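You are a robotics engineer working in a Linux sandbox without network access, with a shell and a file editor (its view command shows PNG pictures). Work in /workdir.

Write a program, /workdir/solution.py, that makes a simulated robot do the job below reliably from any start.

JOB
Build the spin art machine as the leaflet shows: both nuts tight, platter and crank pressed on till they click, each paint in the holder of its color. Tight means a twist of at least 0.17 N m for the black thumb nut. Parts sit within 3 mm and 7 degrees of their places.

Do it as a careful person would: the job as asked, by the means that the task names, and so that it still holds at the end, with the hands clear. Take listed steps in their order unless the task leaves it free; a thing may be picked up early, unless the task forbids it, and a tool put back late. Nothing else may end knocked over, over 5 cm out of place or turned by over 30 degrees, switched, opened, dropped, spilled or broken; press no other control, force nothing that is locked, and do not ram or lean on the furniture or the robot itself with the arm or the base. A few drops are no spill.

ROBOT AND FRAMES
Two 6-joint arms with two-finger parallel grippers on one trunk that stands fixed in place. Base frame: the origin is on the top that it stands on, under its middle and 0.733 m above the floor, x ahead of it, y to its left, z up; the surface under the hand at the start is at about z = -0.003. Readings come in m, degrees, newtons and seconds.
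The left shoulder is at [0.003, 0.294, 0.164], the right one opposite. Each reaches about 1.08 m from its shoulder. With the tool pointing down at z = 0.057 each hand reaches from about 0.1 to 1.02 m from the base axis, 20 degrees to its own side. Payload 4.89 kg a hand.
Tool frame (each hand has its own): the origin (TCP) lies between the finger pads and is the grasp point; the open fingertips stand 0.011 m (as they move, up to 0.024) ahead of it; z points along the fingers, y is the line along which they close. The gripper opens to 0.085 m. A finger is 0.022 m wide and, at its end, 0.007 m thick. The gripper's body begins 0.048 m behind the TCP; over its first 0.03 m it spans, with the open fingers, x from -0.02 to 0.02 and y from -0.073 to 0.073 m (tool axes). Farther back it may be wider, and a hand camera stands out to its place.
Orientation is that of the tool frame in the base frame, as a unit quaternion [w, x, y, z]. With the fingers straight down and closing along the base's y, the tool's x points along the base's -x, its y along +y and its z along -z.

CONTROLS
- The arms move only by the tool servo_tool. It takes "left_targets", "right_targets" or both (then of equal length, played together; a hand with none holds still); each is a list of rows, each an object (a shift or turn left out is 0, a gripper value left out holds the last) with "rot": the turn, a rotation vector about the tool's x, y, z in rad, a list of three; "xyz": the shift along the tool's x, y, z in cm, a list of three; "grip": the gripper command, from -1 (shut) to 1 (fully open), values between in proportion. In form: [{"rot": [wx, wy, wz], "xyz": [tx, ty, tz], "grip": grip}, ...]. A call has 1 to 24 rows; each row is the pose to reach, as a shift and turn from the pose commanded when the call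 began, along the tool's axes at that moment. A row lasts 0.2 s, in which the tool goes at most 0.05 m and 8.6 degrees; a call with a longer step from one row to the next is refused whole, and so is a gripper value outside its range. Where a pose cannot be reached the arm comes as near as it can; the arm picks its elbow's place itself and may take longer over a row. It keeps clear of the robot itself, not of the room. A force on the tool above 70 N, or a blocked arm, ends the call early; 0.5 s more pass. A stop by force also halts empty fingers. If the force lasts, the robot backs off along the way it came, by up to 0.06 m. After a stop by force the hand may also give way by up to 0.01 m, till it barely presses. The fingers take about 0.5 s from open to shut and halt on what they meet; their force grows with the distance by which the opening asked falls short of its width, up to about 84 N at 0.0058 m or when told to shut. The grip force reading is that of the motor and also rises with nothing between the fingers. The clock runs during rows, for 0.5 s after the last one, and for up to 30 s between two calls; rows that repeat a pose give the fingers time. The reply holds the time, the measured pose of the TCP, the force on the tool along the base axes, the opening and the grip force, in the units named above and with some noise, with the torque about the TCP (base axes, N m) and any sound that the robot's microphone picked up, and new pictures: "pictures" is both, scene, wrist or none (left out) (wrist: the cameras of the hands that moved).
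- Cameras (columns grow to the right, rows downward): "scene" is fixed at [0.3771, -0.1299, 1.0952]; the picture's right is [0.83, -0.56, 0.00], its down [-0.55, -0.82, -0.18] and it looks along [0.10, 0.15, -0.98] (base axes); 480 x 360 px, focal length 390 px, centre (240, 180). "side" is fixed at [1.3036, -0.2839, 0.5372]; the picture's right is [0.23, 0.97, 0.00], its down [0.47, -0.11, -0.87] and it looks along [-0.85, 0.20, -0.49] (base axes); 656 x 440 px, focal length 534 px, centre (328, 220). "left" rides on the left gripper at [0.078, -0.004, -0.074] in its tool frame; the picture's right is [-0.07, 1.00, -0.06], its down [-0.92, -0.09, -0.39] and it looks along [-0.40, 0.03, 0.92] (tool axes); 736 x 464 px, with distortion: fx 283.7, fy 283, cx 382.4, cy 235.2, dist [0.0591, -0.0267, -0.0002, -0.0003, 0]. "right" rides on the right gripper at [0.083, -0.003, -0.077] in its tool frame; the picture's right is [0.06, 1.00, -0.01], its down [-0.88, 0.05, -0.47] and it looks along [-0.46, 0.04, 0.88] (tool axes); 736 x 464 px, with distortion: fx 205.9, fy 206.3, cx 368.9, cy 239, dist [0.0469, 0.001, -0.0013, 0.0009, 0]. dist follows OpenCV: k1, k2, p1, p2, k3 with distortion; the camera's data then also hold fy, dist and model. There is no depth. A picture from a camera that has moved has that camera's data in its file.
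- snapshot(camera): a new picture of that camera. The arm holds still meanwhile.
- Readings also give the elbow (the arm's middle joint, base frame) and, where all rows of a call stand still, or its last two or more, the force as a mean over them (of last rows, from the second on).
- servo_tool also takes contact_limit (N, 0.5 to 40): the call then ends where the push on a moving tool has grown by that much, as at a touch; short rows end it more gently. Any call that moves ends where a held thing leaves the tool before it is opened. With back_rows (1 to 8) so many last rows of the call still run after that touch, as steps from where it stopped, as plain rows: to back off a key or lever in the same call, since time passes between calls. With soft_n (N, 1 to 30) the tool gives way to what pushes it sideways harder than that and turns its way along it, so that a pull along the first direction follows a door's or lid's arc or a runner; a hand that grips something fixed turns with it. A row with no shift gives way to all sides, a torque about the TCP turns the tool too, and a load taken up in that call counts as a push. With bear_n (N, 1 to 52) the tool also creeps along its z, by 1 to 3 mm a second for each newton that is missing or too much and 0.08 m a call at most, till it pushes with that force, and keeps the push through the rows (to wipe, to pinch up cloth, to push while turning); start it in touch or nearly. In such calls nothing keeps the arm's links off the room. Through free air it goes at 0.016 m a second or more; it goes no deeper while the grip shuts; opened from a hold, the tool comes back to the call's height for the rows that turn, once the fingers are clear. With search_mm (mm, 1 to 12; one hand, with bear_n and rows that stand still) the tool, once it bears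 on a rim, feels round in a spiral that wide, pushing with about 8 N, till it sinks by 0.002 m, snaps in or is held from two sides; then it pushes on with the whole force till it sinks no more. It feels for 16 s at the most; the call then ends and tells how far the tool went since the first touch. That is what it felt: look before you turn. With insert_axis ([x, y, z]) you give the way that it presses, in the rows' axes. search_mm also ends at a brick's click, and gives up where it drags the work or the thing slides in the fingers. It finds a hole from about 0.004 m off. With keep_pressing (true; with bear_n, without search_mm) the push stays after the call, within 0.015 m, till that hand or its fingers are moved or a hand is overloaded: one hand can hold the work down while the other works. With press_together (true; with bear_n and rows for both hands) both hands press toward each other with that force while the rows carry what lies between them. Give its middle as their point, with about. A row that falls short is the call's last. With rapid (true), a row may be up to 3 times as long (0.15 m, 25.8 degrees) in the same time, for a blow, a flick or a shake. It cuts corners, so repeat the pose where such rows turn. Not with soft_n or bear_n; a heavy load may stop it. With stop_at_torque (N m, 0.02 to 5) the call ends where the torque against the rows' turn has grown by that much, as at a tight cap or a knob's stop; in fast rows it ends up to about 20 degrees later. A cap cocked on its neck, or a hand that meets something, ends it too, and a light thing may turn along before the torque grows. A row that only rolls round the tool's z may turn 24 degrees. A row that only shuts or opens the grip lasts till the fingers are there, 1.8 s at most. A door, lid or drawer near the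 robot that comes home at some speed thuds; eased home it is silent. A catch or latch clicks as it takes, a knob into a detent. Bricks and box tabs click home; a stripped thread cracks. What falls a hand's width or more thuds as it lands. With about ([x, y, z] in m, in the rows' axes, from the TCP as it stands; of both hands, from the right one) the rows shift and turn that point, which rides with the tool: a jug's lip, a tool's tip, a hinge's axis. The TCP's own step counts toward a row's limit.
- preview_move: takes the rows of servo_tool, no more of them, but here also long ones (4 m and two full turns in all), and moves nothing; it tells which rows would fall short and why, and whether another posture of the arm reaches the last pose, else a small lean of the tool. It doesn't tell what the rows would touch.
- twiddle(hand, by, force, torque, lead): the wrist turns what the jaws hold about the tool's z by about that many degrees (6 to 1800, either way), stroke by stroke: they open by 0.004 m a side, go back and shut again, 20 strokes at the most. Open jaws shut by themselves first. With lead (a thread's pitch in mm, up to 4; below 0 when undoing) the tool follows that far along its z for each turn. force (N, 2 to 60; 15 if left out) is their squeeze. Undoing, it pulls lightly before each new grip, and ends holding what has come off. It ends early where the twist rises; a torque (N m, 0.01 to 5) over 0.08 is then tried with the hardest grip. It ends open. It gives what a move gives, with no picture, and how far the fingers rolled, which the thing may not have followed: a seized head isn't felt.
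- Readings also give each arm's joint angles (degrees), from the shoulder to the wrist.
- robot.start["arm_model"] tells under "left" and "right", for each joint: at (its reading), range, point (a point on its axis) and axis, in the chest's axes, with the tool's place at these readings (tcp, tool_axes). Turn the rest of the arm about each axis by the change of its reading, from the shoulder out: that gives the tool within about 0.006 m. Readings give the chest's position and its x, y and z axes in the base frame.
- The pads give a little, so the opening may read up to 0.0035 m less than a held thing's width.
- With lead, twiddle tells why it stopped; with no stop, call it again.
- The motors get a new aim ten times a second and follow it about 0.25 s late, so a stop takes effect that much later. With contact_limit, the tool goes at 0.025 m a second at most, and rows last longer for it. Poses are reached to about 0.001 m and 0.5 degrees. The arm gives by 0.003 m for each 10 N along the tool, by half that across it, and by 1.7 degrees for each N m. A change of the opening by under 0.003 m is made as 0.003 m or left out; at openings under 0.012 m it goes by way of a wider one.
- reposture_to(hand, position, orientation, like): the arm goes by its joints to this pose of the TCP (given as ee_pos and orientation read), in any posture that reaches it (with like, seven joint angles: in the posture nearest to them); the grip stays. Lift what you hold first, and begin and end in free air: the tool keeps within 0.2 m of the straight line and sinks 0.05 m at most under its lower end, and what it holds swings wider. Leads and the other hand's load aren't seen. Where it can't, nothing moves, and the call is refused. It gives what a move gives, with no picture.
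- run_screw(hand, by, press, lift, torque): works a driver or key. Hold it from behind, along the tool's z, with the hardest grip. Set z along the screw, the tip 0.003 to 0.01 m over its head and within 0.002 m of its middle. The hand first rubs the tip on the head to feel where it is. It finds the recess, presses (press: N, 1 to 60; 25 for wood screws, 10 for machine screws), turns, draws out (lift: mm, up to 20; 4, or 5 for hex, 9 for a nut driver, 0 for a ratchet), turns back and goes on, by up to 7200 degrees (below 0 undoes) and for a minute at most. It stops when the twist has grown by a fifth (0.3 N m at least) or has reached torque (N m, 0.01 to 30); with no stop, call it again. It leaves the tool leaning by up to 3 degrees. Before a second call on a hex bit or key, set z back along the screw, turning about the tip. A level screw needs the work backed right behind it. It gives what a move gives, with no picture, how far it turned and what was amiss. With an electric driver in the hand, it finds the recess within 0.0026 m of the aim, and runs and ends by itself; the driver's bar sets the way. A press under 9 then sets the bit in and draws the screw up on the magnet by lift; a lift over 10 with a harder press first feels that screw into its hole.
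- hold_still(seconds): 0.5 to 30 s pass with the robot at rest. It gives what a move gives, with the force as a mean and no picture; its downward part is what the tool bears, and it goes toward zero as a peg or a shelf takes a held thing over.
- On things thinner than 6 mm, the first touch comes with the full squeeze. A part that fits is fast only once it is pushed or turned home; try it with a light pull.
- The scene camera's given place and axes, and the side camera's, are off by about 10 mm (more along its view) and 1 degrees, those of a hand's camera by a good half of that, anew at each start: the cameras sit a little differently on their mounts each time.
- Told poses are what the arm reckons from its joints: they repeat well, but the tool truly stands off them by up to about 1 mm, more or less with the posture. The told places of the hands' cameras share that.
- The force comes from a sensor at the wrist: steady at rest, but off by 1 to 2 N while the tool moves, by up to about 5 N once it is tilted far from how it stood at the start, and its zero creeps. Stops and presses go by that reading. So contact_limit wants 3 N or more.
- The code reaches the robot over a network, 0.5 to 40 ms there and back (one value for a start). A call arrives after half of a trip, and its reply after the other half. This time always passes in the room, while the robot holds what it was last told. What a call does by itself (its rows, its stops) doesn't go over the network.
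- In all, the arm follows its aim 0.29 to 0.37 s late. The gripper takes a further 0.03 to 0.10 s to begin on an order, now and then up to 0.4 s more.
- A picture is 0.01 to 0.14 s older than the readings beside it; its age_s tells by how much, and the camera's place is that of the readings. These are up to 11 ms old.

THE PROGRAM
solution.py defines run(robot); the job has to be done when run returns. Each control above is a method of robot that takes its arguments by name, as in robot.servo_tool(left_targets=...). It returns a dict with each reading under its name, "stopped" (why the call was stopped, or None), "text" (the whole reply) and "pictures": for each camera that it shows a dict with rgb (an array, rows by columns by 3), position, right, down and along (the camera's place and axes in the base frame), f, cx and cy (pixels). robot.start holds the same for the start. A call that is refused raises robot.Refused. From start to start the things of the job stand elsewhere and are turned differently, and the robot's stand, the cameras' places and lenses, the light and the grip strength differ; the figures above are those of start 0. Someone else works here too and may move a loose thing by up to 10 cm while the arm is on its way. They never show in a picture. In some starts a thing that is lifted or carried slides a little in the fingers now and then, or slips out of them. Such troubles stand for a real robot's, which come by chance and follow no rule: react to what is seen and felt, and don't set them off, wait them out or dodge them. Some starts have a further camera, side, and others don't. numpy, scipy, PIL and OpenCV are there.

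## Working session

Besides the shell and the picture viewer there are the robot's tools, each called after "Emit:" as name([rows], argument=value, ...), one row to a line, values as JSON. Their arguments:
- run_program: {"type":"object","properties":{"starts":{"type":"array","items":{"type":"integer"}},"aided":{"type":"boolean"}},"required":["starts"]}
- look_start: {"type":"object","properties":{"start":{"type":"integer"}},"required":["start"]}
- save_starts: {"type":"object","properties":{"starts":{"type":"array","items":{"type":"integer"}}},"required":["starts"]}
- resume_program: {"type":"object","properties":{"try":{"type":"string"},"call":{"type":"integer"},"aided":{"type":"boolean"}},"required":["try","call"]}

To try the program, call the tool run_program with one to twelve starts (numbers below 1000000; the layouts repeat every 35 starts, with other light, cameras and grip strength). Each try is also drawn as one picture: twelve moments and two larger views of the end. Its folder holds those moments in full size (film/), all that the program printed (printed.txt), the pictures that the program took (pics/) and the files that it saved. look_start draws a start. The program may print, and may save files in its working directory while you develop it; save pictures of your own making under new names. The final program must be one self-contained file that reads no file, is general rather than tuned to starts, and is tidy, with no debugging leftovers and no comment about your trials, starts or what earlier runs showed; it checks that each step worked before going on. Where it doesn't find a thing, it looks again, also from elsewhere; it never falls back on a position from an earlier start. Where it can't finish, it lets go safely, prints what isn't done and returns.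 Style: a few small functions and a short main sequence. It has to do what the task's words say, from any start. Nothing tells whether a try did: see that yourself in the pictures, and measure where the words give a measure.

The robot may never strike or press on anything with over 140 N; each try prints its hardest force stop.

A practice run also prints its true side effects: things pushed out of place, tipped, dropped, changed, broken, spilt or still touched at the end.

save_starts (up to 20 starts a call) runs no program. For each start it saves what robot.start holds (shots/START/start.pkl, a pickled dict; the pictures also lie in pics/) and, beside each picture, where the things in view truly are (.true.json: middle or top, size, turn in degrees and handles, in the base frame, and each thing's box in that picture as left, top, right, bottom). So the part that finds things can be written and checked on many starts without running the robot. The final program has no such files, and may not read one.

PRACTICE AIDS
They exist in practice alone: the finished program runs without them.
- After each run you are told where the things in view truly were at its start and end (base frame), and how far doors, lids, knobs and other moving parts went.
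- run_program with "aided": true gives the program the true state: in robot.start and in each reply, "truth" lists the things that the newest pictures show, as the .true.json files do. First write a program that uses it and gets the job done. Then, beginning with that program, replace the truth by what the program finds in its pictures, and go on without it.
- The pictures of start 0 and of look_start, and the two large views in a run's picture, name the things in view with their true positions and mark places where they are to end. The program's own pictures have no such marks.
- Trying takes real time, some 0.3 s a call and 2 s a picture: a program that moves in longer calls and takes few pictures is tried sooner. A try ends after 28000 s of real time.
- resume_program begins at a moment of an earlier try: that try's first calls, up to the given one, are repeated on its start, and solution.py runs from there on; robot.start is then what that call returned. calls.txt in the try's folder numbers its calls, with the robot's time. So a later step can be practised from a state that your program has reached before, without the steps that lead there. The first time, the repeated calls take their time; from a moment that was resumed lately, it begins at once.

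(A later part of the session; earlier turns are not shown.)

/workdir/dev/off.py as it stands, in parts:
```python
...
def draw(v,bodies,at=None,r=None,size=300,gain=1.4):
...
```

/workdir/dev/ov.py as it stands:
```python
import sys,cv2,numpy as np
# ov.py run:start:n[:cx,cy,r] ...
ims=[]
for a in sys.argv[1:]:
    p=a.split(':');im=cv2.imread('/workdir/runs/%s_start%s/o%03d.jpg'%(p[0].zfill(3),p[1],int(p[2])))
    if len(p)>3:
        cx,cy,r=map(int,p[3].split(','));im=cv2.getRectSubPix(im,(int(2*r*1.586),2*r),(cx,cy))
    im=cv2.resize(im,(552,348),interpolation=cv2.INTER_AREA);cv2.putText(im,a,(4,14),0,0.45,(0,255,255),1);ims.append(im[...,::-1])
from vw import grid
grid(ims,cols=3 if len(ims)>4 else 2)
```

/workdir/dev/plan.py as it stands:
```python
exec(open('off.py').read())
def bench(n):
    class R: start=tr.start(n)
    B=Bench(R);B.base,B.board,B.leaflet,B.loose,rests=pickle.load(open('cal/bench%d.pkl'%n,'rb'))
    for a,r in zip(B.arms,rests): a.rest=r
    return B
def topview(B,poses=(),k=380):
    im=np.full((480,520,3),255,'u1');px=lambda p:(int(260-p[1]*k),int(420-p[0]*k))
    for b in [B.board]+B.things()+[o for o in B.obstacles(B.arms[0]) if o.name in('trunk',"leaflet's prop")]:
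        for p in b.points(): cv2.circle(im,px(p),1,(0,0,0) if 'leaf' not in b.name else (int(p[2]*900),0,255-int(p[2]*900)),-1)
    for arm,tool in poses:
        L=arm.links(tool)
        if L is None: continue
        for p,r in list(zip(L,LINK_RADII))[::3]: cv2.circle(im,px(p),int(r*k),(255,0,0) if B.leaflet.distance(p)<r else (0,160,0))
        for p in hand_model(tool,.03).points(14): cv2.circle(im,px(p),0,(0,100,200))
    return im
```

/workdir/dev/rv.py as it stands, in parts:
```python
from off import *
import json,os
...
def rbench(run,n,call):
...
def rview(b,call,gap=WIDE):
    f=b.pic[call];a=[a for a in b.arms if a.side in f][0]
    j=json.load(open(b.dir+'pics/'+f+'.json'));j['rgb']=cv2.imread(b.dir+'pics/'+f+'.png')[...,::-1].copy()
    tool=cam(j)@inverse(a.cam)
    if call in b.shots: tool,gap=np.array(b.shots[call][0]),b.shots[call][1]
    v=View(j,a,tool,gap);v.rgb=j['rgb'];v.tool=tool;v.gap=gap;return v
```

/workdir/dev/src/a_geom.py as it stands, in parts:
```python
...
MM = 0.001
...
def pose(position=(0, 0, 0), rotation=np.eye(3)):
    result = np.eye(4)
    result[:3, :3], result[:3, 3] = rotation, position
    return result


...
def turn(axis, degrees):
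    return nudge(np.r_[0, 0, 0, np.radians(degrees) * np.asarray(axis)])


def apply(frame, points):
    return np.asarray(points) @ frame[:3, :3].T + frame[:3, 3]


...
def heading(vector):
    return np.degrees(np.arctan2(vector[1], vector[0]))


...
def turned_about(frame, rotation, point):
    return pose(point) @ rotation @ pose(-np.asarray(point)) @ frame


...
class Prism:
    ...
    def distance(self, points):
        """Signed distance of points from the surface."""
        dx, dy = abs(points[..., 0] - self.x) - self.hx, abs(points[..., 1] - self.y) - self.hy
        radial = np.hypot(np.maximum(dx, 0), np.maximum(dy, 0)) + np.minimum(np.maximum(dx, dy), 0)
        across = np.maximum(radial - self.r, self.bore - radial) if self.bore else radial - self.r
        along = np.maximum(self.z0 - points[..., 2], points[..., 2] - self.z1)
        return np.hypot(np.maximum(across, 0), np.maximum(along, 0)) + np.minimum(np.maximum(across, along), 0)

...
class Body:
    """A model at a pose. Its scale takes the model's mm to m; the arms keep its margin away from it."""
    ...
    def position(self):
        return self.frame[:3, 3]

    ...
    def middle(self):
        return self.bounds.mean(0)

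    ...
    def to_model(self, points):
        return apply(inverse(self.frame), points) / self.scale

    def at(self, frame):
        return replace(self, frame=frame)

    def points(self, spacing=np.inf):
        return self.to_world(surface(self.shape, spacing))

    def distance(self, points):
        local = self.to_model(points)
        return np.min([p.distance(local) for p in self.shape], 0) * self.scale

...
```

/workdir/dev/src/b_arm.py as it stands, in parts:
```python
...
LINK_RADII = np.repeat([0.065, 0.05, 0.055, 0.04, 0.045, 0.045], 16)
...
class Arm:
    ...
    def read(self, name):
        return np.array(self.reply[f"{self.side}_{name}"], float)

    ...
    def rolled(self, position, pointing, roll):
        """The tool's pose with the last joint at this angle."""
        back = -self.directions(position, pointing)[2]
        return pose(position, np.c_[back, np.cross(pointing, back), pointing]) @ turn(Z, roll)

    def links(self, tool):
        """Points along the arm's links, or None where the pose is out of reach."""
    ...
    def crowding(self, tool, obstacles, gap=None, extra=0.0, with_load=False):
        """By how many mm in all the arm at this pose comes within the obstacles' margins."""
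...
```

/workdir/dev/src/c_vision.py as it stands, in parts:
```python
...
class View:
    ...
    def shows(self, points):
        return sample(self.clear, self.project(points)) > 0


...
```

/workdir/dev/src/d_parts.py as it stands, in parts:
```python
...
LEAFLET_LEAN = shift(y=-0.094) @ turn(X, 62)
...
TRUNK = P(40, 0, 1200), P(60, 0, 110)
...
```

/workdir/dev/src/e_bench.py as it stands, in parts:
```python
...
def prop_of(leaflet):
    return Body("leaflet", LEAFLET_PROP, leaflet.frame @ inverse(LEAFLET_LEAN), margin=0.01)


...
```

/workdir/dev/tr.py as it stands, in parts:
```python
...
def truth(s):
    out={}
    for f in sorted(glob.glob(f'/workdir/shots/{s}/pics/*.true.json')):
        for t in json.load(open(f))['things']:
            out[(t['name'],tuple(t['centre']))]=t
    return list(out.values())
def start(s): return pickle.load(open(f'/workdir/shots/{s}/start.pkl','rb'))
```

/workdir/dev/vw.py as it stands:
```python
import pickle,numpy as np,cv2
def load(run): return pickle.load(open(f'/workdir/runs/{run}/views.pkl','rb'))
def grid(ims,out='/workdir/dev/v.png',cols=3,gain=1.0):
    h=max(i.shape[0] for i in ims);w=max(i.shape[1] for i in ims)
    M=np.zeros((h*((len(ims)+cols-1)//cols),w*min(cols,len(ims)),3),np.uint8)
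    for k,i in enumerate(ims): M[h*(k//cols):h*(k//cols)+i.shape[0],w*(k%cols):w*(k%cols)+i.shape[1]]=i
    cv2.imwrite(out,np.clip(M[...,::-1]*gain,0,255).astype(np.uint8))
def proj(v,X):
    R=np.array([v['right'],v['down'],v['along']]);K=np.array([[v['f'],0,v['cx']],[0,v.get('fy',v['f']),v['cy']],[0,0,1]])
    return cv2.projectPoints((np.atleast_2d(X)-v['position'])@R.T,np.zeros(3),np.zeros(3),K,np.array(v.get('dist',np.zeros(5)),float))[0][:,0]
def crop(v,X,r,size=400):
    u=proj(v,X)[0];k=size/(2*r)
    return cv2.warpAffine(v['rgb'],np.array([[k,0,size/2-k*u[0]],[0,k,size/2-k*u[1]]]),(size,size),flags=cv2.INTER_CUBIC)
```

View /workdir/runs/014_start46/film.png

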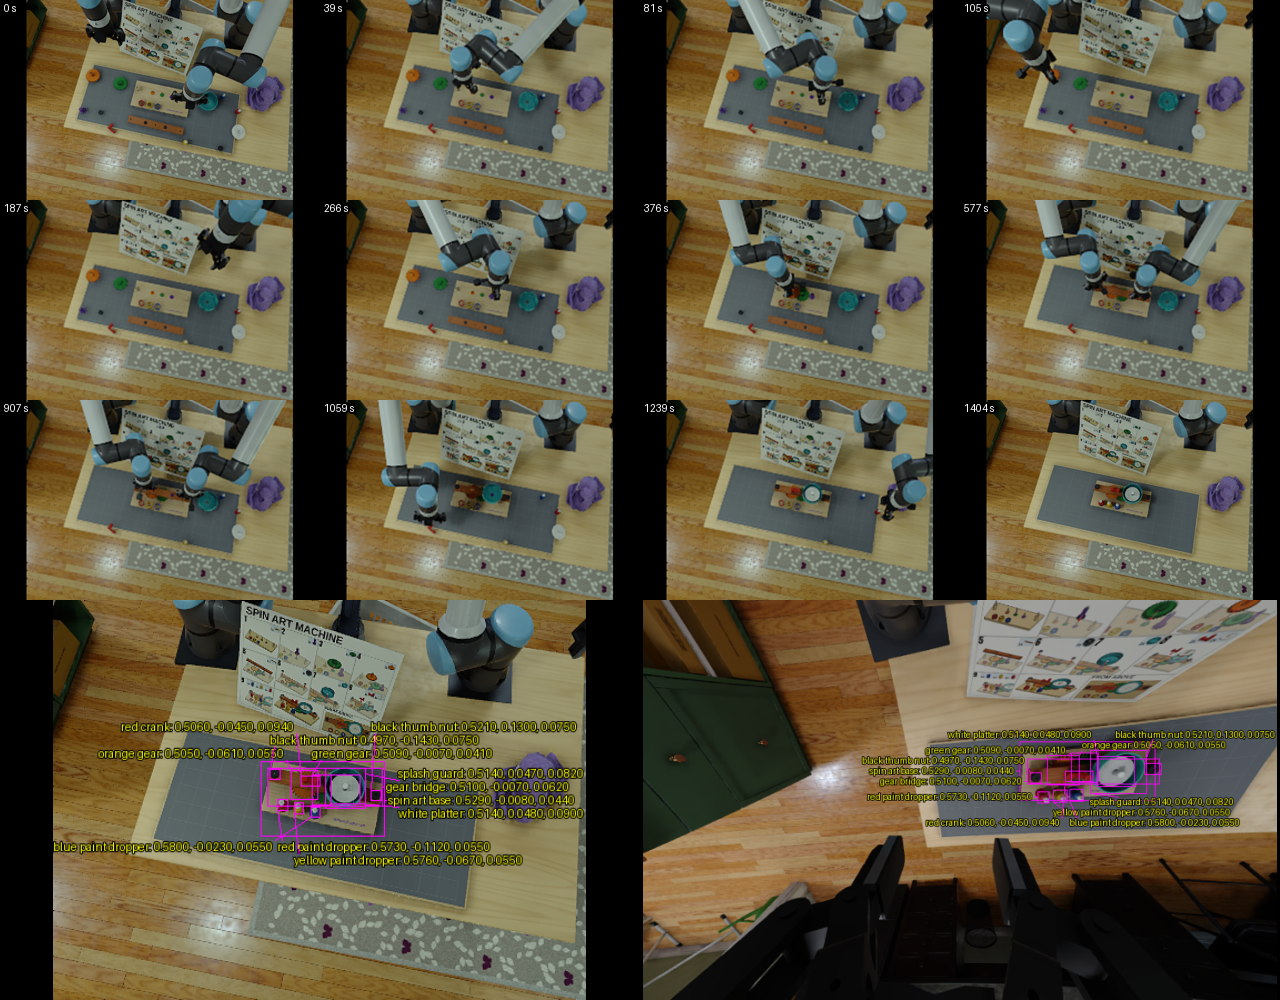

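```bash
cd /workdir/dev; cat > t21.py <<'E'
from rv import *
b=rbench(14,46,560)
def leaf(x,y,yaw): return b.leaflet.at(pose((x,y,prop_of(b.leaflet).position[2]))@turn(Z,yaw)@LEAFLET_LEAN)
for L in leaf(.225,-.067,76),leaf(.227,-.073,77):
  for a in b.arms:
    P=a.links(a.rest)
    for o in L,prop_of(L):
        d=o.distance(P)-LINK_RADII;print(a.side,a.hub.round(3),d.argmin(),(d.min()*1e3).round(1),P[d.argmin()].round(3))
a=b.arms[1]
for out in range(-60,100,10):
    t=a.rolled(a.hub + apply(turn(Z, -a.sign * out), (0.27, a.sign * 0.134, 0.39)),-Z, 0);P=a.links(t)
    print(out,[((o.distance(P)-LINK_RADII).min()*1e3).round() for o in (L,prop_of(L),Body('t',TRUNK))],end='; ')
print(tr.start(11)['arm_model']['right']['range'])
E
python t21.py; python - <<'E'
import cv2,glob,json
f=sorted(glob.glob('/workdir/runs/014_start46/film/*'));print(f[-1],cv2.imread(f[-1]).shape)
print([t for t in json.load(open(glob.glob('/workdir/shots/11/**/*scene.true.json',recursive=True)[0])) if 'leaf' in str(t)])
E
python ov.py 014:46:1 014:46:92
```

```text
left [0.06  0.42  0.164] 15 124.7 [0.127 0.277 0.164]
left [0.06  0.42  0.164] 15 133.8 [0.127 0.277 0.164]
right [ 0.06  -0.42   0.164] 15 16.0 [ 0.087 -0.264  0.164]
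right [ 0.06  -0.42   0.164] 15 14.2 [ 0.087 -0.264  0.164]
left [0.06  0.42  0.164] 15 127.7 [0.127 0.277 0.164]
left [0.06  0.42  0.164] 15 139.4 [0.127 0.277 0.164]
right [ 0.06  -0.42   0.164] 15 21.4 [ 0.087 -0.264  0.164]
right [ 0.06  -0.42   0.164] 15 10.5 [ 0.087 -0.264  0.164]
-60 [np.float64(119.0), np.float64(158.0), np.float64(58.0)]; -50 [np.float64(118.0), np.float64(147.0), np.float64(97.0)]; -40 [np.float64(112.0), np.float64(130.0), np.float64(141.0)]; -30 [np.float64(101.0), np.float64(107.0), np.float64(165.0)]; -20 [np.float64(86.0), np.float64(80.0), np.float64(153.0)]; -10 [np.float64(67.0), np.float64(53.0), np.float64(148.0)]; 0 [np.float64(45.0), np.float64(29.0), np.float64(151.0)]; 10 [np.float64(21.0), np.float64(10.0), np.float64(160.0)]; 20 [np.float64(-3.0), np.float64(4.0), np.float64(151.0)]; 30 [np.float64(-24.0), np.float64(10.0), np.float64(136.0)]; 40 [np.float64(-36.0), np.float64(20.0), np.float64(132.0)]; 50 [np.float64(-25.0), np.float64(35.0), np.float64(138.0)]; 60 [np.float64(-3.0), np.float64(57.0), np.float64(154.0)]; 70 [np.float64(23.0), np.float64(83.0), np.float64(175.0)]; 80 [np.float64(49.0), np.float64(105.0), np.float64(184.0)]; 90 [np.float64(75.0), np.float64(127.0), np.float64(186.0)]; [[-170.0, 170.0], [-95.0, 112.0], [0.0, 0.0], [2.0, 164.0], [-66.0, 273.0], [-170.0, 170.0], [-175.0, 175.0]]
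/workdir/runs/014_start46/film/11_1404s.png (400, 640, 3)
[]
```

View /workdir/dev/v.png

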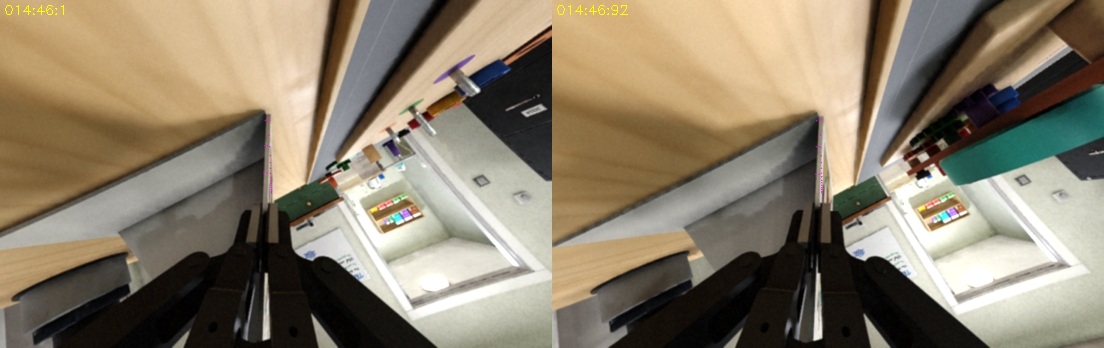

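```bash
cd /workdir/dev; cat tr.py; python - <<'E'
from rv import *
def leaf(b,x,y,yaw): return b.leaflet.at(pose((x,y,prop_of(b.leaflet).position[2]))@turn(Z,yaw)@LEAFLET_LEAN)
b=rbench(14,46,100);L=leaf(b,.229,-.068,76);v=rview(b,106);ims=[draw(v,[L,prop_of(L)],gain=1.2)]
b=rbench(14,36,160);L=leaf(b,.211,-.104,78);v=rview(b,163);ims+=[draw(v,[L,prop_of(L)],gain=1.2)]
b=rbench(14,44,280);L=leaf(b,.226,.064,102);v=rview(b,282);ims+=[draw(v,[L,prop_of(L)],gain=1.2)]
b=rbench(14,65,100);L=leaf(b,.275,-.326,133)
c=max([c for c in b.shots if c<90],key=lambda c:(lambda v:v.shows(prop_of(L).points()).mean()*(L.to_model(v.eye)[2]<0)*(1-L.to_model(v.eye)[2]/300))(rview(b,c)));v=rview(b,c);ims+=[draw(v,[L,prop_of(L)],gain=1.2)]
cv2.imwrite('v.png',np.vstack([np.hstack(ims[:2]),np.hstack(ims[2:])])[...,::-1])
E
```

```text
import json,glob,pickle,numpy as np
def truth(s):
    out={}
    for f in sorted(glob.glob(f'/workdir/shots/{s}/pics/*.true.json')):
        for t in json.load(open(f))['things']:
            out[(t['name'],tuple(t['centre']))]=t
    return list(out.values())
def start(s): return pickle.load(open(f'/workdir/shots/{s}/start.pkl','rb'))
```

View /workdir/dev/v.png

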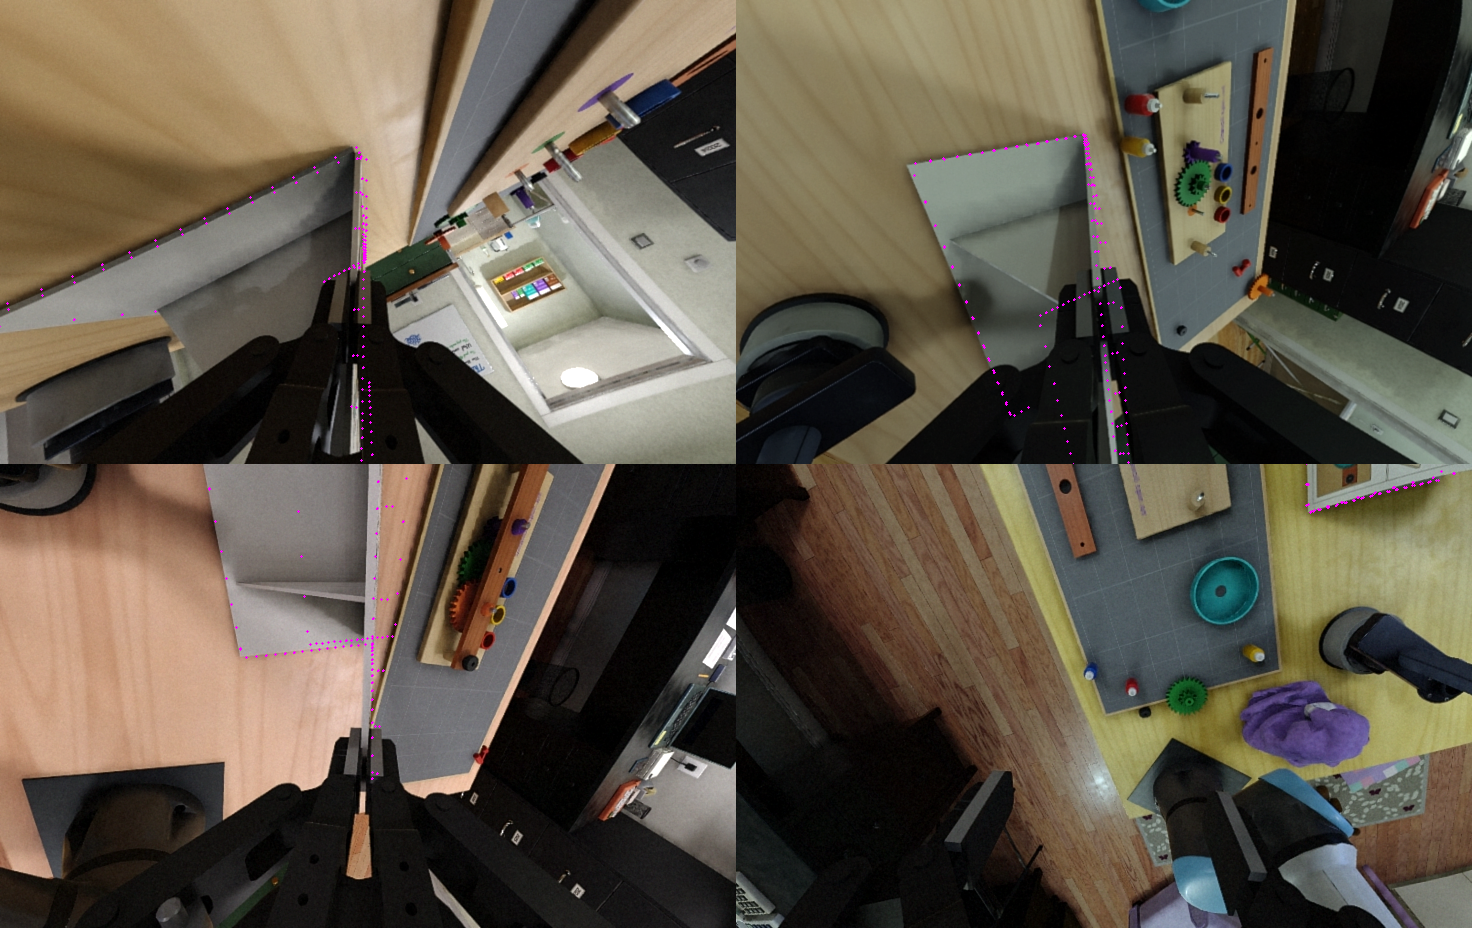

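```bash
cd /workdir/dev; python - <<'E'
from rv import *
import re
def leaf(b,x,y,yaw): return b.leaflet.at(pose((x,y,prop_of(b.leaflet).position[2]))@turn(Z,yaw)@LEAFLET_LEAN)
for run,ns in (13,(4,14,15,22,2,31,13,1,9,30)),(14,(35,36,38,40,41,43,44,45,46,58,65)):
  for n in ns:
    try: b=rbench(run,n,900)
    except ValueError: continue
    l=[l for l in open(b.dir+'log.txt') if 'T spin art leaflet' in l];q=lambda l:[float(x) for x in re.findall(r'-?[\d.]+',l.split('leaflet')[1])]
    s,e=q(l[0]),q(l[-1]);L=leaf(b,e[0],e[1],e[4]);o=[]
    for a in b.arms:
        d=L.distance(a.links(a.rest))-LINK_RADII;o+=[round(d[:16].min()*1e3),round(d[16:32].min()*1e3)]
    print(n,o,'moved',round(np.hypot(s[0]-e[0],s[1]-e[1])*1e3),end=' | ')
print([t for t in tr.truth(30) if 'crank' in t['name'] or 'leaf' in t['name']])
E
cat t9.py; ls cal | head -80 | tr '\n' ' '
```

```text
4 [133, 152, 62, 74] moved 0 | 14 [47, 74, 45, 61] moved 16 | 15 [18, 35, 19, 35] moved 3 | 22 [49, 64, 69, 94] moved 14 | 2 [70, 87, 73, 96] moved 0 | 31 [79, 104, 66, 81] moved 0 | 13 [38, 54, 32, 50] moved 0 | 35 [343, 377, 62, 77] moved 0 | 36 [140, 158, 42, 53] moved 7 | 38 [153, 175, 64, 79] moved 12 | 40 [301, 333, 64, 79] moved 0 | 41 [49, 66, 48, 64] moved 0 | 43 [33, 50, 101, 119] moved 0 | 44 [24, 36, 118, 137] moved 8 | 45 [82, 102, 22, 43] moved 0 | 46 [128, 146, 21, 31] moved 6 | 58 [30, 53, 30, 45] moved 0 | 65 [357, 391, 49, 63] moved 0 | [{'name': 'red crank', 'centre': [0.84, -0.332, 0.015], 'size': [0.047, 0.017, 0.032], 'yaw': 136.0, 'tilt': 90, 'foot_top_z': [0.005, 0.026], 'box': [139, 370, 188, 403]}, {'name': 'spin art leaflet', 'centre': [0.275, -0.326, 0.13], 'size': [0.42, 0.193, 0.265], 'yaw': 133.0, 'tilt': 0, 'foot_top_z': [-0.003, 0.263], 'box': [48, 82, 283, 276]}]
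# close looks only, spot from patches near truth
exec(open('off.py').read())
LIKELY=0.01;ims=[];keys=sys.argv[2].split(',')
for n in (sorted(RUNS) if len(sys.argv)<4 else eval(sys.argv[3]))[int(sys.argv[1])::2]:
    V,T,arms,base,board,C=setup(n)
    class R: start=tr.start(n)
    B=Bench(R);B.arms=list(arms.values());B.base=levelled(base);B.board=board;B.leaflet=B.leaflet.at(shift(x=-3)@B.leaflet.frame);o=[]
    for t in T:
        vs=[v for v in V if v.tag==t['name']+' %.3f %.3f'%tuple(t['centre'][:2])]
        name=[k for k in PARTS if k.replace('first ','') in t['name']]
        if not vs or not name or not any(k in name[0] for k in keys): continue
        name=name[0];B.loose={};DBG.clear();t0=time.time();r=B.seek(name,vs,np.array(t['centre']),.035,1);b=B.loose.get(name)
        u=[d.strip() for d in DBG if ' up ' in d][:1]
        if b is None: continue
        d=norm(b.middle[:2]-t['centre'][:2])/MM;bad=r<.45 or d>(2 if name!='crank' and t['tilt']<2 else 10) or abs(tilt(b.frame)-t['tilt'])>4
        o.append('%s %.2f'%(name[:6],r)+(' BAD d%.0f t%.0f/%d'%(d,tilt(b.frame),t['tilt']) if bad else '')+(' (%s /%d %.0fs)'%(u[0],t['tilt'],time.time()-t0) if u else ''))
        if bad: ims+=[draw(v,[b],t['centre'],0.022 if 'nut' in name else 0.05,150,1.6) for v in vs]
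    print(n,' | '.join(o),flush=True)
pickle.dump(ims,open('ims%s.pkl'%sys.argv[1],'wb'))
1.pkl 10.pkl 12.pkl 13.pkl 19.pkl 2.pkl 21.pkl 23.pkl 28.pkl 3.pkl 30.pkl 31.pkl 32.pkl 34.pkl 8.pkl 9.pkl bench1.pkl bench10.pkl bench12.pkl bench13.pkl bench19.pkl bench2.pkl bench21.pkl bench23.pkl bench28.pkl bench3.pkl bench30.pkl bench31.pkl bench32.pkl bench34.pkl bench8.pkl bench9.pkl 
```

```bash
cd /workdir/dev; cat > t22.py <<'E'
exec(open('plan.py').read());exec(open('rv.py').read().replace('from off import *',''))
ims=[]
for B,n in (rbench(14,65,392),30),(bench(19),19),(rbench(14,35,343),0):
    c=B.loose['crank'];print(n,c.middle.round(3),c.frame[:3,0].round(2),c.frame[:3,2].round(2),prop_of(B.leaflet).position.round(3),heading(B.leaflet.frame[:3,0]))
    for a in B.arms:
      for t in (0,30,45,60):
        o=[]
        for w in range(-90,91,30):
            tool=a.rolled(c.middle+.01*Z,-(turn(Z,w+180)@turn(Y,t))[:3,2],0);o.append('%d'%a.crowding(tool,[B.leaflet],.03))
        print(' ',a.side,t,' '.join(o))
    a=B.arms[1];ims.append(topview(B,[(a,a.rolled(c.middle,-Z,0))]))
cv2.imwrite('v.png',np.hstack(ims)[...,::-1])
E
python t22.py
```

```text
30 [ 0.834 -0.333  0.013] [-0.72  0.68  0.15] [ 0.68  0.73 -0.02] [ 0.276 -0.325  0.001] 133.18072999346987
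  left 0 1000 1000 1000 1000 1000 1000 1000
  left 30 1000 1000 1000 1000 1000 1000 1000
  left 45 1000 1000 1000 1000 1000 1000 1000
  left 60 1000 1000 1000 1000 1000 1000 1000
  right 0 59 59 59 59 59 59 59
  right 30 56 56 56 57 57 59 59
  right 45 54 54 56 59 60 59 58
  right 60 72 66 56 59 58 1000 57
19 [ 0.75  -0.38   0.011] [-0.58  0.81  0.11] [ 0.81  0.58 -0.05] [ 0.18  -0.238 -0.007] 130.6510527206271
  left 0 1000 1000 1000 1000 1000 1000 1000
  left 30 1000 1000 1000 1000 1000 1000 1000
  left 45 1000 1000 1000 1000 1000 1000 1000
  left 60 1000 0 1000 1000 1000 1000 1000
  right 0 55 55 55 55 55 55 55
  right 30 57 51 51 54 57 58 59
  right 45 64 59 57 57 59 59 59
  right 60 1000 78 62 58 61 1000 62
0 [ 0.794 -0.281  0.017] [-0.68  0.73 -0.05] [0.73 0.69 0.05] [ 0.266 -0.317 -0.001] 128.4361071341648
  left 0 1000 1000 1000 1000 1000 1000 1000
  left 30 1000 1000 1000 1000 1000 1000 1000
  left 45 1000 0 0 1000 1000 1000 1000
  left 60 0 0 0 1000 1000 1000 1000
  right 0 48 48 48 48 48 48 48
  right 30 54 43 39 41 44 47 54
  right 45 61 51 46 48 52 53 57
  right 60 79 81 59 53 57 57 57
```

View /workdir/dev/v.png

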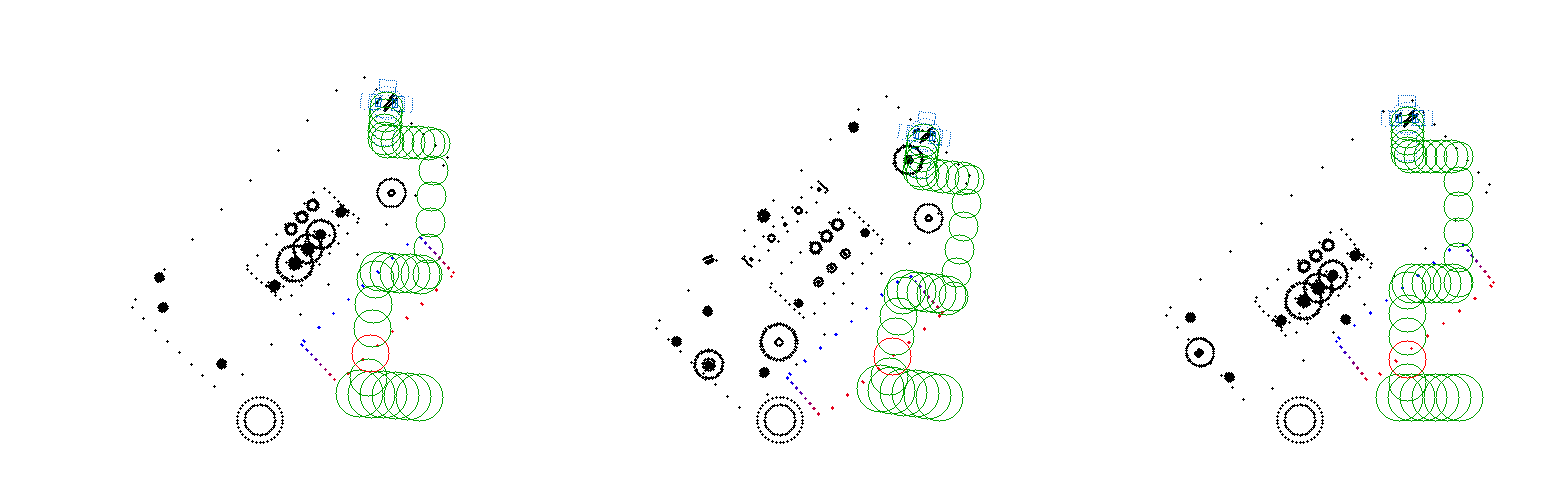

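```bash
cd /workdir/dev; cat > t23.py <<'E'
from rv import *
B=rbench(14,65,392);c=B.loose['crank'];a=B.arms[1];tool=a.rolled(c.middle+.01*Z,-Z,0);home=B.leaflet
n=-prop_of(home).frame[:3,1];u=home.frame[:3,0]
print([x.rest[:3,3].round(3) for x in B.arms])
for f in (0,.02,.04,.05,.06,.07,.09):
  for yaw in (0,4):
    L=home.at(pose(f*n)@turned_about(home.frame,turn(Z,yaw),home.middle));st=[L,prop_of(L)]
    print(f,yaw,'board %.0f'%(B.board.distance(st[1].points()).min()/MM),'taker',[round(a.crowding(tool,[s],.03)) for s in st],'rest',[round(x.crowding(x.rest,st)) for x in B.arms],'self',round(a.crowding(tool,[])))
E
python t23.py
```

```text
[array([0.361, 0.413, 0.554]), array([ 0.317, -0.263,  0.554])]
0 0 board 53 taker [60, 33] rest [0, 0] self 0
0 4 board 60 taker [64, 38] rest [0, 0] self 0
0.02 0 board 33 taker [51, 17] rest [0, 0] self 0
0.02 4 board 40 taker [53, 25] rest [0, 0] self 0
0.04 0 board 13 taker [35, 2] rest [0, 0] self 0
0.04 4 board 20 taker [40, 8] rest [0, 0] self 0
0.05 0 board 3 taker [26, 0] rest [0, 0] self 0
0.05 4 board 10 taker [31, 0] rest [0, 0] self 0
0.06 0 board -7 taker [20, 0] rest [0, 0] self 0
0.06 4 board 0 taker [23, 0] rest [0, 0] self 0
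0.07 0 board -9 taker [12, 0] rest [0, 0] self 0
0.07 4 board -9 taker [16, 0] rest [0, 0] self 0
0.09 0 board -9 taker [0, 0] rest [0, 0] self 0
0.09 4 board -9 taker [0, 0] rest [0, 0] self 0
```

```bash
cd /workdir/dev; diff -rq src src_bak2; for s in 65 35 40; do echo $s; grep " grasp .* at" ../runs/014_start$s/log.txt | awk '!s[$4$5]++' | sed 's/  */ /g; s/.*grasp//' | awk '{for(i=1;i<=NF;i++) if($i=="cost" && $(i+1)>11) print}'; done; W=140 bash lg 014 40 "===== second nut" 60 "seek\|inspect\|T .*gear\|T spin\|base moved" | grep "grasp s\|slid\|load\|T black.*0.[01][0189]" | head -30;  W=140 bash lg 014 58 "===== crank" 90 "seek\|inspect\|T .*gear\|T spin\|base moved" | grep -B1 "grasp c\|slid\|load\|gap" | head -50
```

```text
Files src/d_parts.py and src_bak2/d_parts.py differ
Files src/f_job.py and src_bak2/f_job.py differ
65
 purple gear at [ 0.8443 -0.1846 0.0091] tilt 0 left cost 12.4 pitch -24 tooltilt 24 gripz 28 crowd 0.0 leaf 0
 orange gear at [ 0.7621 -0.3929 0.0096] tilt 0 left cost 20.3 pitch 54 tooltilt 54 gripz 28 crowd 0.0 leaf 0
 first nut at [ 0.8666 -0.2687 0.0093] tilt 0 left cost 19.1 pitch 45 tooltilt 45 gripz 2.5 crowd 0.0 leaf 0
 crank at [ 0.8412 -0.354 0.0142] tilt 90 right cost 73.5 pitch 62 tooltilt 32 gripz 10 crowd 2.8 leaf 55
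35
 purple gear at [ 0.7634 -0.3412 0.0088] tilt 0 left cost 13.9 pitch -35 tooltilt 35 gripz 28 crowd 0.0 leaf 0
 orange gear at [ 0.6286 -0.3849 0.0095] tilt 0 left cost 12.0 pitch -24 tooltilt 24 gripz 28 crowd 0.0 leaf 0
 first nut at [ 0.7142 -0.1204 0.0092] tilt 0 left cost 11.9 pitch 0 tooltilt 0 gripz 2.5 crowd 0.0 leaf 0
 crank at [ 0.8006 -0.3027 0.0169] tilt 91 left cost 50.1 pitch 62 tooltilt 41 gripz 10 crowd 8.4 leaf 0
40
 green gear at [ 0.5941 -0.3457 0.0066] tilt 0 left cost 11.3 pitch -12 tooltilt 12 gripz 20 crowd 0.0 leaf 0
 orange gear at [ 0.7845 -0.2908 0.0063] tilt 0 left cost 13.2 pitch -35 tooltilt 35 gripz 28 crowd 0.0 leaf 0
 crank at [ 0.6403 -0.2669 0.0146] tilt 91 left cost 32.2 pitch 110 tooltilt 19 gripz 15 crowd 0.0 leaf 0
 260 651 grasp second nut at [0.4735 0.1551 0.0063] tilt 0 left cost 8.7 pitch 0 tooltilt 0 gripz 2.5 crowd 0.0 leaf 0
 266 676 T black thumb nut (0.474, 0.155, 0.013) 1 -155.0
 269 681 T black thumb nut (0.32, 0.0, 0.103) 1 -164.0
 270 681 load 0.29 gap 23.4 67.4 [o039]
 270 681 slid? 0.58 [-2.1 -0.1 1.3] aside 2.5 tip 1.3
 270 681 TROUBLE the second nut has slid in the fingers
 271 685 T black thumb nut (0.32, 0.001, 0.152) 1 -164.0
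 273 692 T black thumb nut (0.708, -0.141, 0.015) 2 -140.0
 274 693 T black thumb nut (0.708, -0.141, 0.013) 0 -140.0
 282 703 grasp second nut at [ 0.7073 -0.1407 0.0064] tilt 0 left cost 12.4 pitch 0 tooltilt 0 gripz 2.5 crowd 0.0 leaf 0
 288 725 T black thumb nut (0.708, -0.142, 0.093) 1 -140.0
 289 730 T black thumb nut (0.483, -0.059, 0.097) 1 51.0
 290 734 T black thumb nut (0.32, 0.0, 0.102) 0 -74.0
 291 734 load 0.34 gap 23.1 67.6 [o042]
 291 734 slid? 0.52 [-1.7 -0.1 2.8] aside 3.3 tip 2.2
 292 736 T black thumb nut (0.32, 0.0, 0.087) 0 -74.0
 293 736 load 0.25 gap 23.1 67.5 [o043]
 293 736 slid? 0.49 [-2.4 -0.4 2.9] aside 3.8 tip 1.8
 293 736 TROUBLE the second nut has slid in the fingers
 297 749 T black thumb nut (0.697, -0.142, 0.015) 2 85.0
 298 751 T black thumb nut (0.698, -0.142, 0.013) 0 83.0
 306 760 grasp second nut at [ 0.6973 -0.1418 0.0059] tilt 0 left cost 12.3 pitch 0 tooltilt 0 gripz 2.5 crowd 0.0 leaf 0
 310 781 T black thumb nut (0.698, -0.142, 0.014) 1 83.0
 312 784 T black thumb nut (0.698, -0.142, 0.093) 2 84.0
 313 790 T black thumb nut (0.336, -0.006, 0.101) 2 -82.0
 314 791 T black thumb nut (0.32, 0.0, 0.102) 1 -91.0
 315 791 load 0.25 gap 23.4 67.4 [o046]
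 315 791 slid? 0.49 [-1.1 -0.2 0.6] aside 1.3 tip 3.9
 315 791 TROUBLE the second nut has slid in the fingers
 316 795 T black thumb nut (0.319, 0.001, 0.152) 1 -91.0
 371 1006 ===== crank
 380 1023 grasp crank at [ 0.7162 -0.152 0.0107] tilt 92 right cost 30.1 pitch 110 tooltilt 18 gripz 15 crowd 0.0 leaf 0
 382 1029 before grasp 0.49 [-0.1 0. 0. ] [o054]
 384 1034 gap 15.0 of 14.7 43.7 [-0.2 -0.9 -1. ]
--
 388 1044 T red crank (0.636, 0.031, 0.01) 90 -158.0
 397 1062 grasp crank at [0.656 0.0218 0.0107] tilt 90 left cost 17.1 pitch 54 tooltilt 36 gripz 10 crowd 0.0 leaf 0
--
 399 1068 TROUBLE the crank has moved
 415 1090 grasp crank at [0.6249 0.1073 0.0101] tilt 90 left cost 16.3 pitch 62 tooltilt 28 gripz 15 crowd 0.0 leaf 0
 417 1096 before grasp 0.69 [ 0.2 -1.2 0. ] [o056]
 419 1101 gap 15.0 of 14.7 43.8 [-0.3 -0.5 0.5]
--
 425 1116 at -0.4 [ 0.5 -0.8 3.1]
 434 1128 grasp crank at [ 0.6211 -0.0029 0.0017] tilt 0 left cost 8.4 pitch 0 tooltilt 0 gripz 2.5 crowd 0.0 leaf 0
 436 1131 before grasp 0.68 [-0.2 0.1 0. ] [o057]
 438 1136 gap 17.1 of 16.8 43.3 [-0.5 -0.2 0.6]
--
 443 1148 T red crank (0.463, 0.064, 0.114) 3 -93.0
 444 1148 load 0.29 gap 17.1 43.5 [o059]
 444 1148 slid? 0.64 [ 0.2 1.9 -1.2] aside 2.2 tip 1.7
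 444 1148 TROUBLE the crank has slid in the fingers
--
 449 1168 T red crank (0.64, 0.02, 0.019) 0 -2.0
 457 1178 grasp crank at [0.6248 0.0209 0.0018] tilt 0 left cost 8.1 pitch 0 tooltilt 0 gripz 2.5 crowd 0.0 leaf 0
--
 462 1192 T red crank (0.641, 0.02, 0.019) 0 -3.0
 462 1192 gap 17.1 of 16.8 43.7 [-0.6 -0.2 0.7]
--
 467 1205 T red crank (0.464, 0.064, 0.114) 1 -93.0
 468 1205 load 0.24 gap 17.1 43.9 [o062]
 468 1205 slid? 0.60 [ 2.3 2. -3.1] aside 4.3 tip 1.0
 468 1205 TROUBLE the crank has slid in the fingers
--
 472 1223 at 2.4 [-0.8 -0.2 0.9]
 481 1234 grasp crank at [0.6215 0.025 0.0018] tilt 0 left cost 8.2 pitch 0 tooltilt 0 gripz 2.5 crowd 0.0 leaf 0
--
 486 1248 T red crank (0.637, 0.024, 0.019) 0 -2.0
 486 1248 gap 17.1 of 16.8 43.7 [-0.4 -0.4 0.8]
--
 491 1262 T red crank (0.464, 0.063, 0.114) 0 -88.0
 492 1262 load 0.52 gap 17.1 44.2 [o065]
 493 1264 T red crank (0.465, 0.063, 0.1) 0 -88.0
 494 1264 load 0.54 gap 17.1 43.5 [o066]
--
 521 1306 before grasp 0.55 [0. 0.2 0. ] [o071]
 523 1310 gap 15.0 of 14.7 44.1 [-0.5 -0.4 1.2]
```

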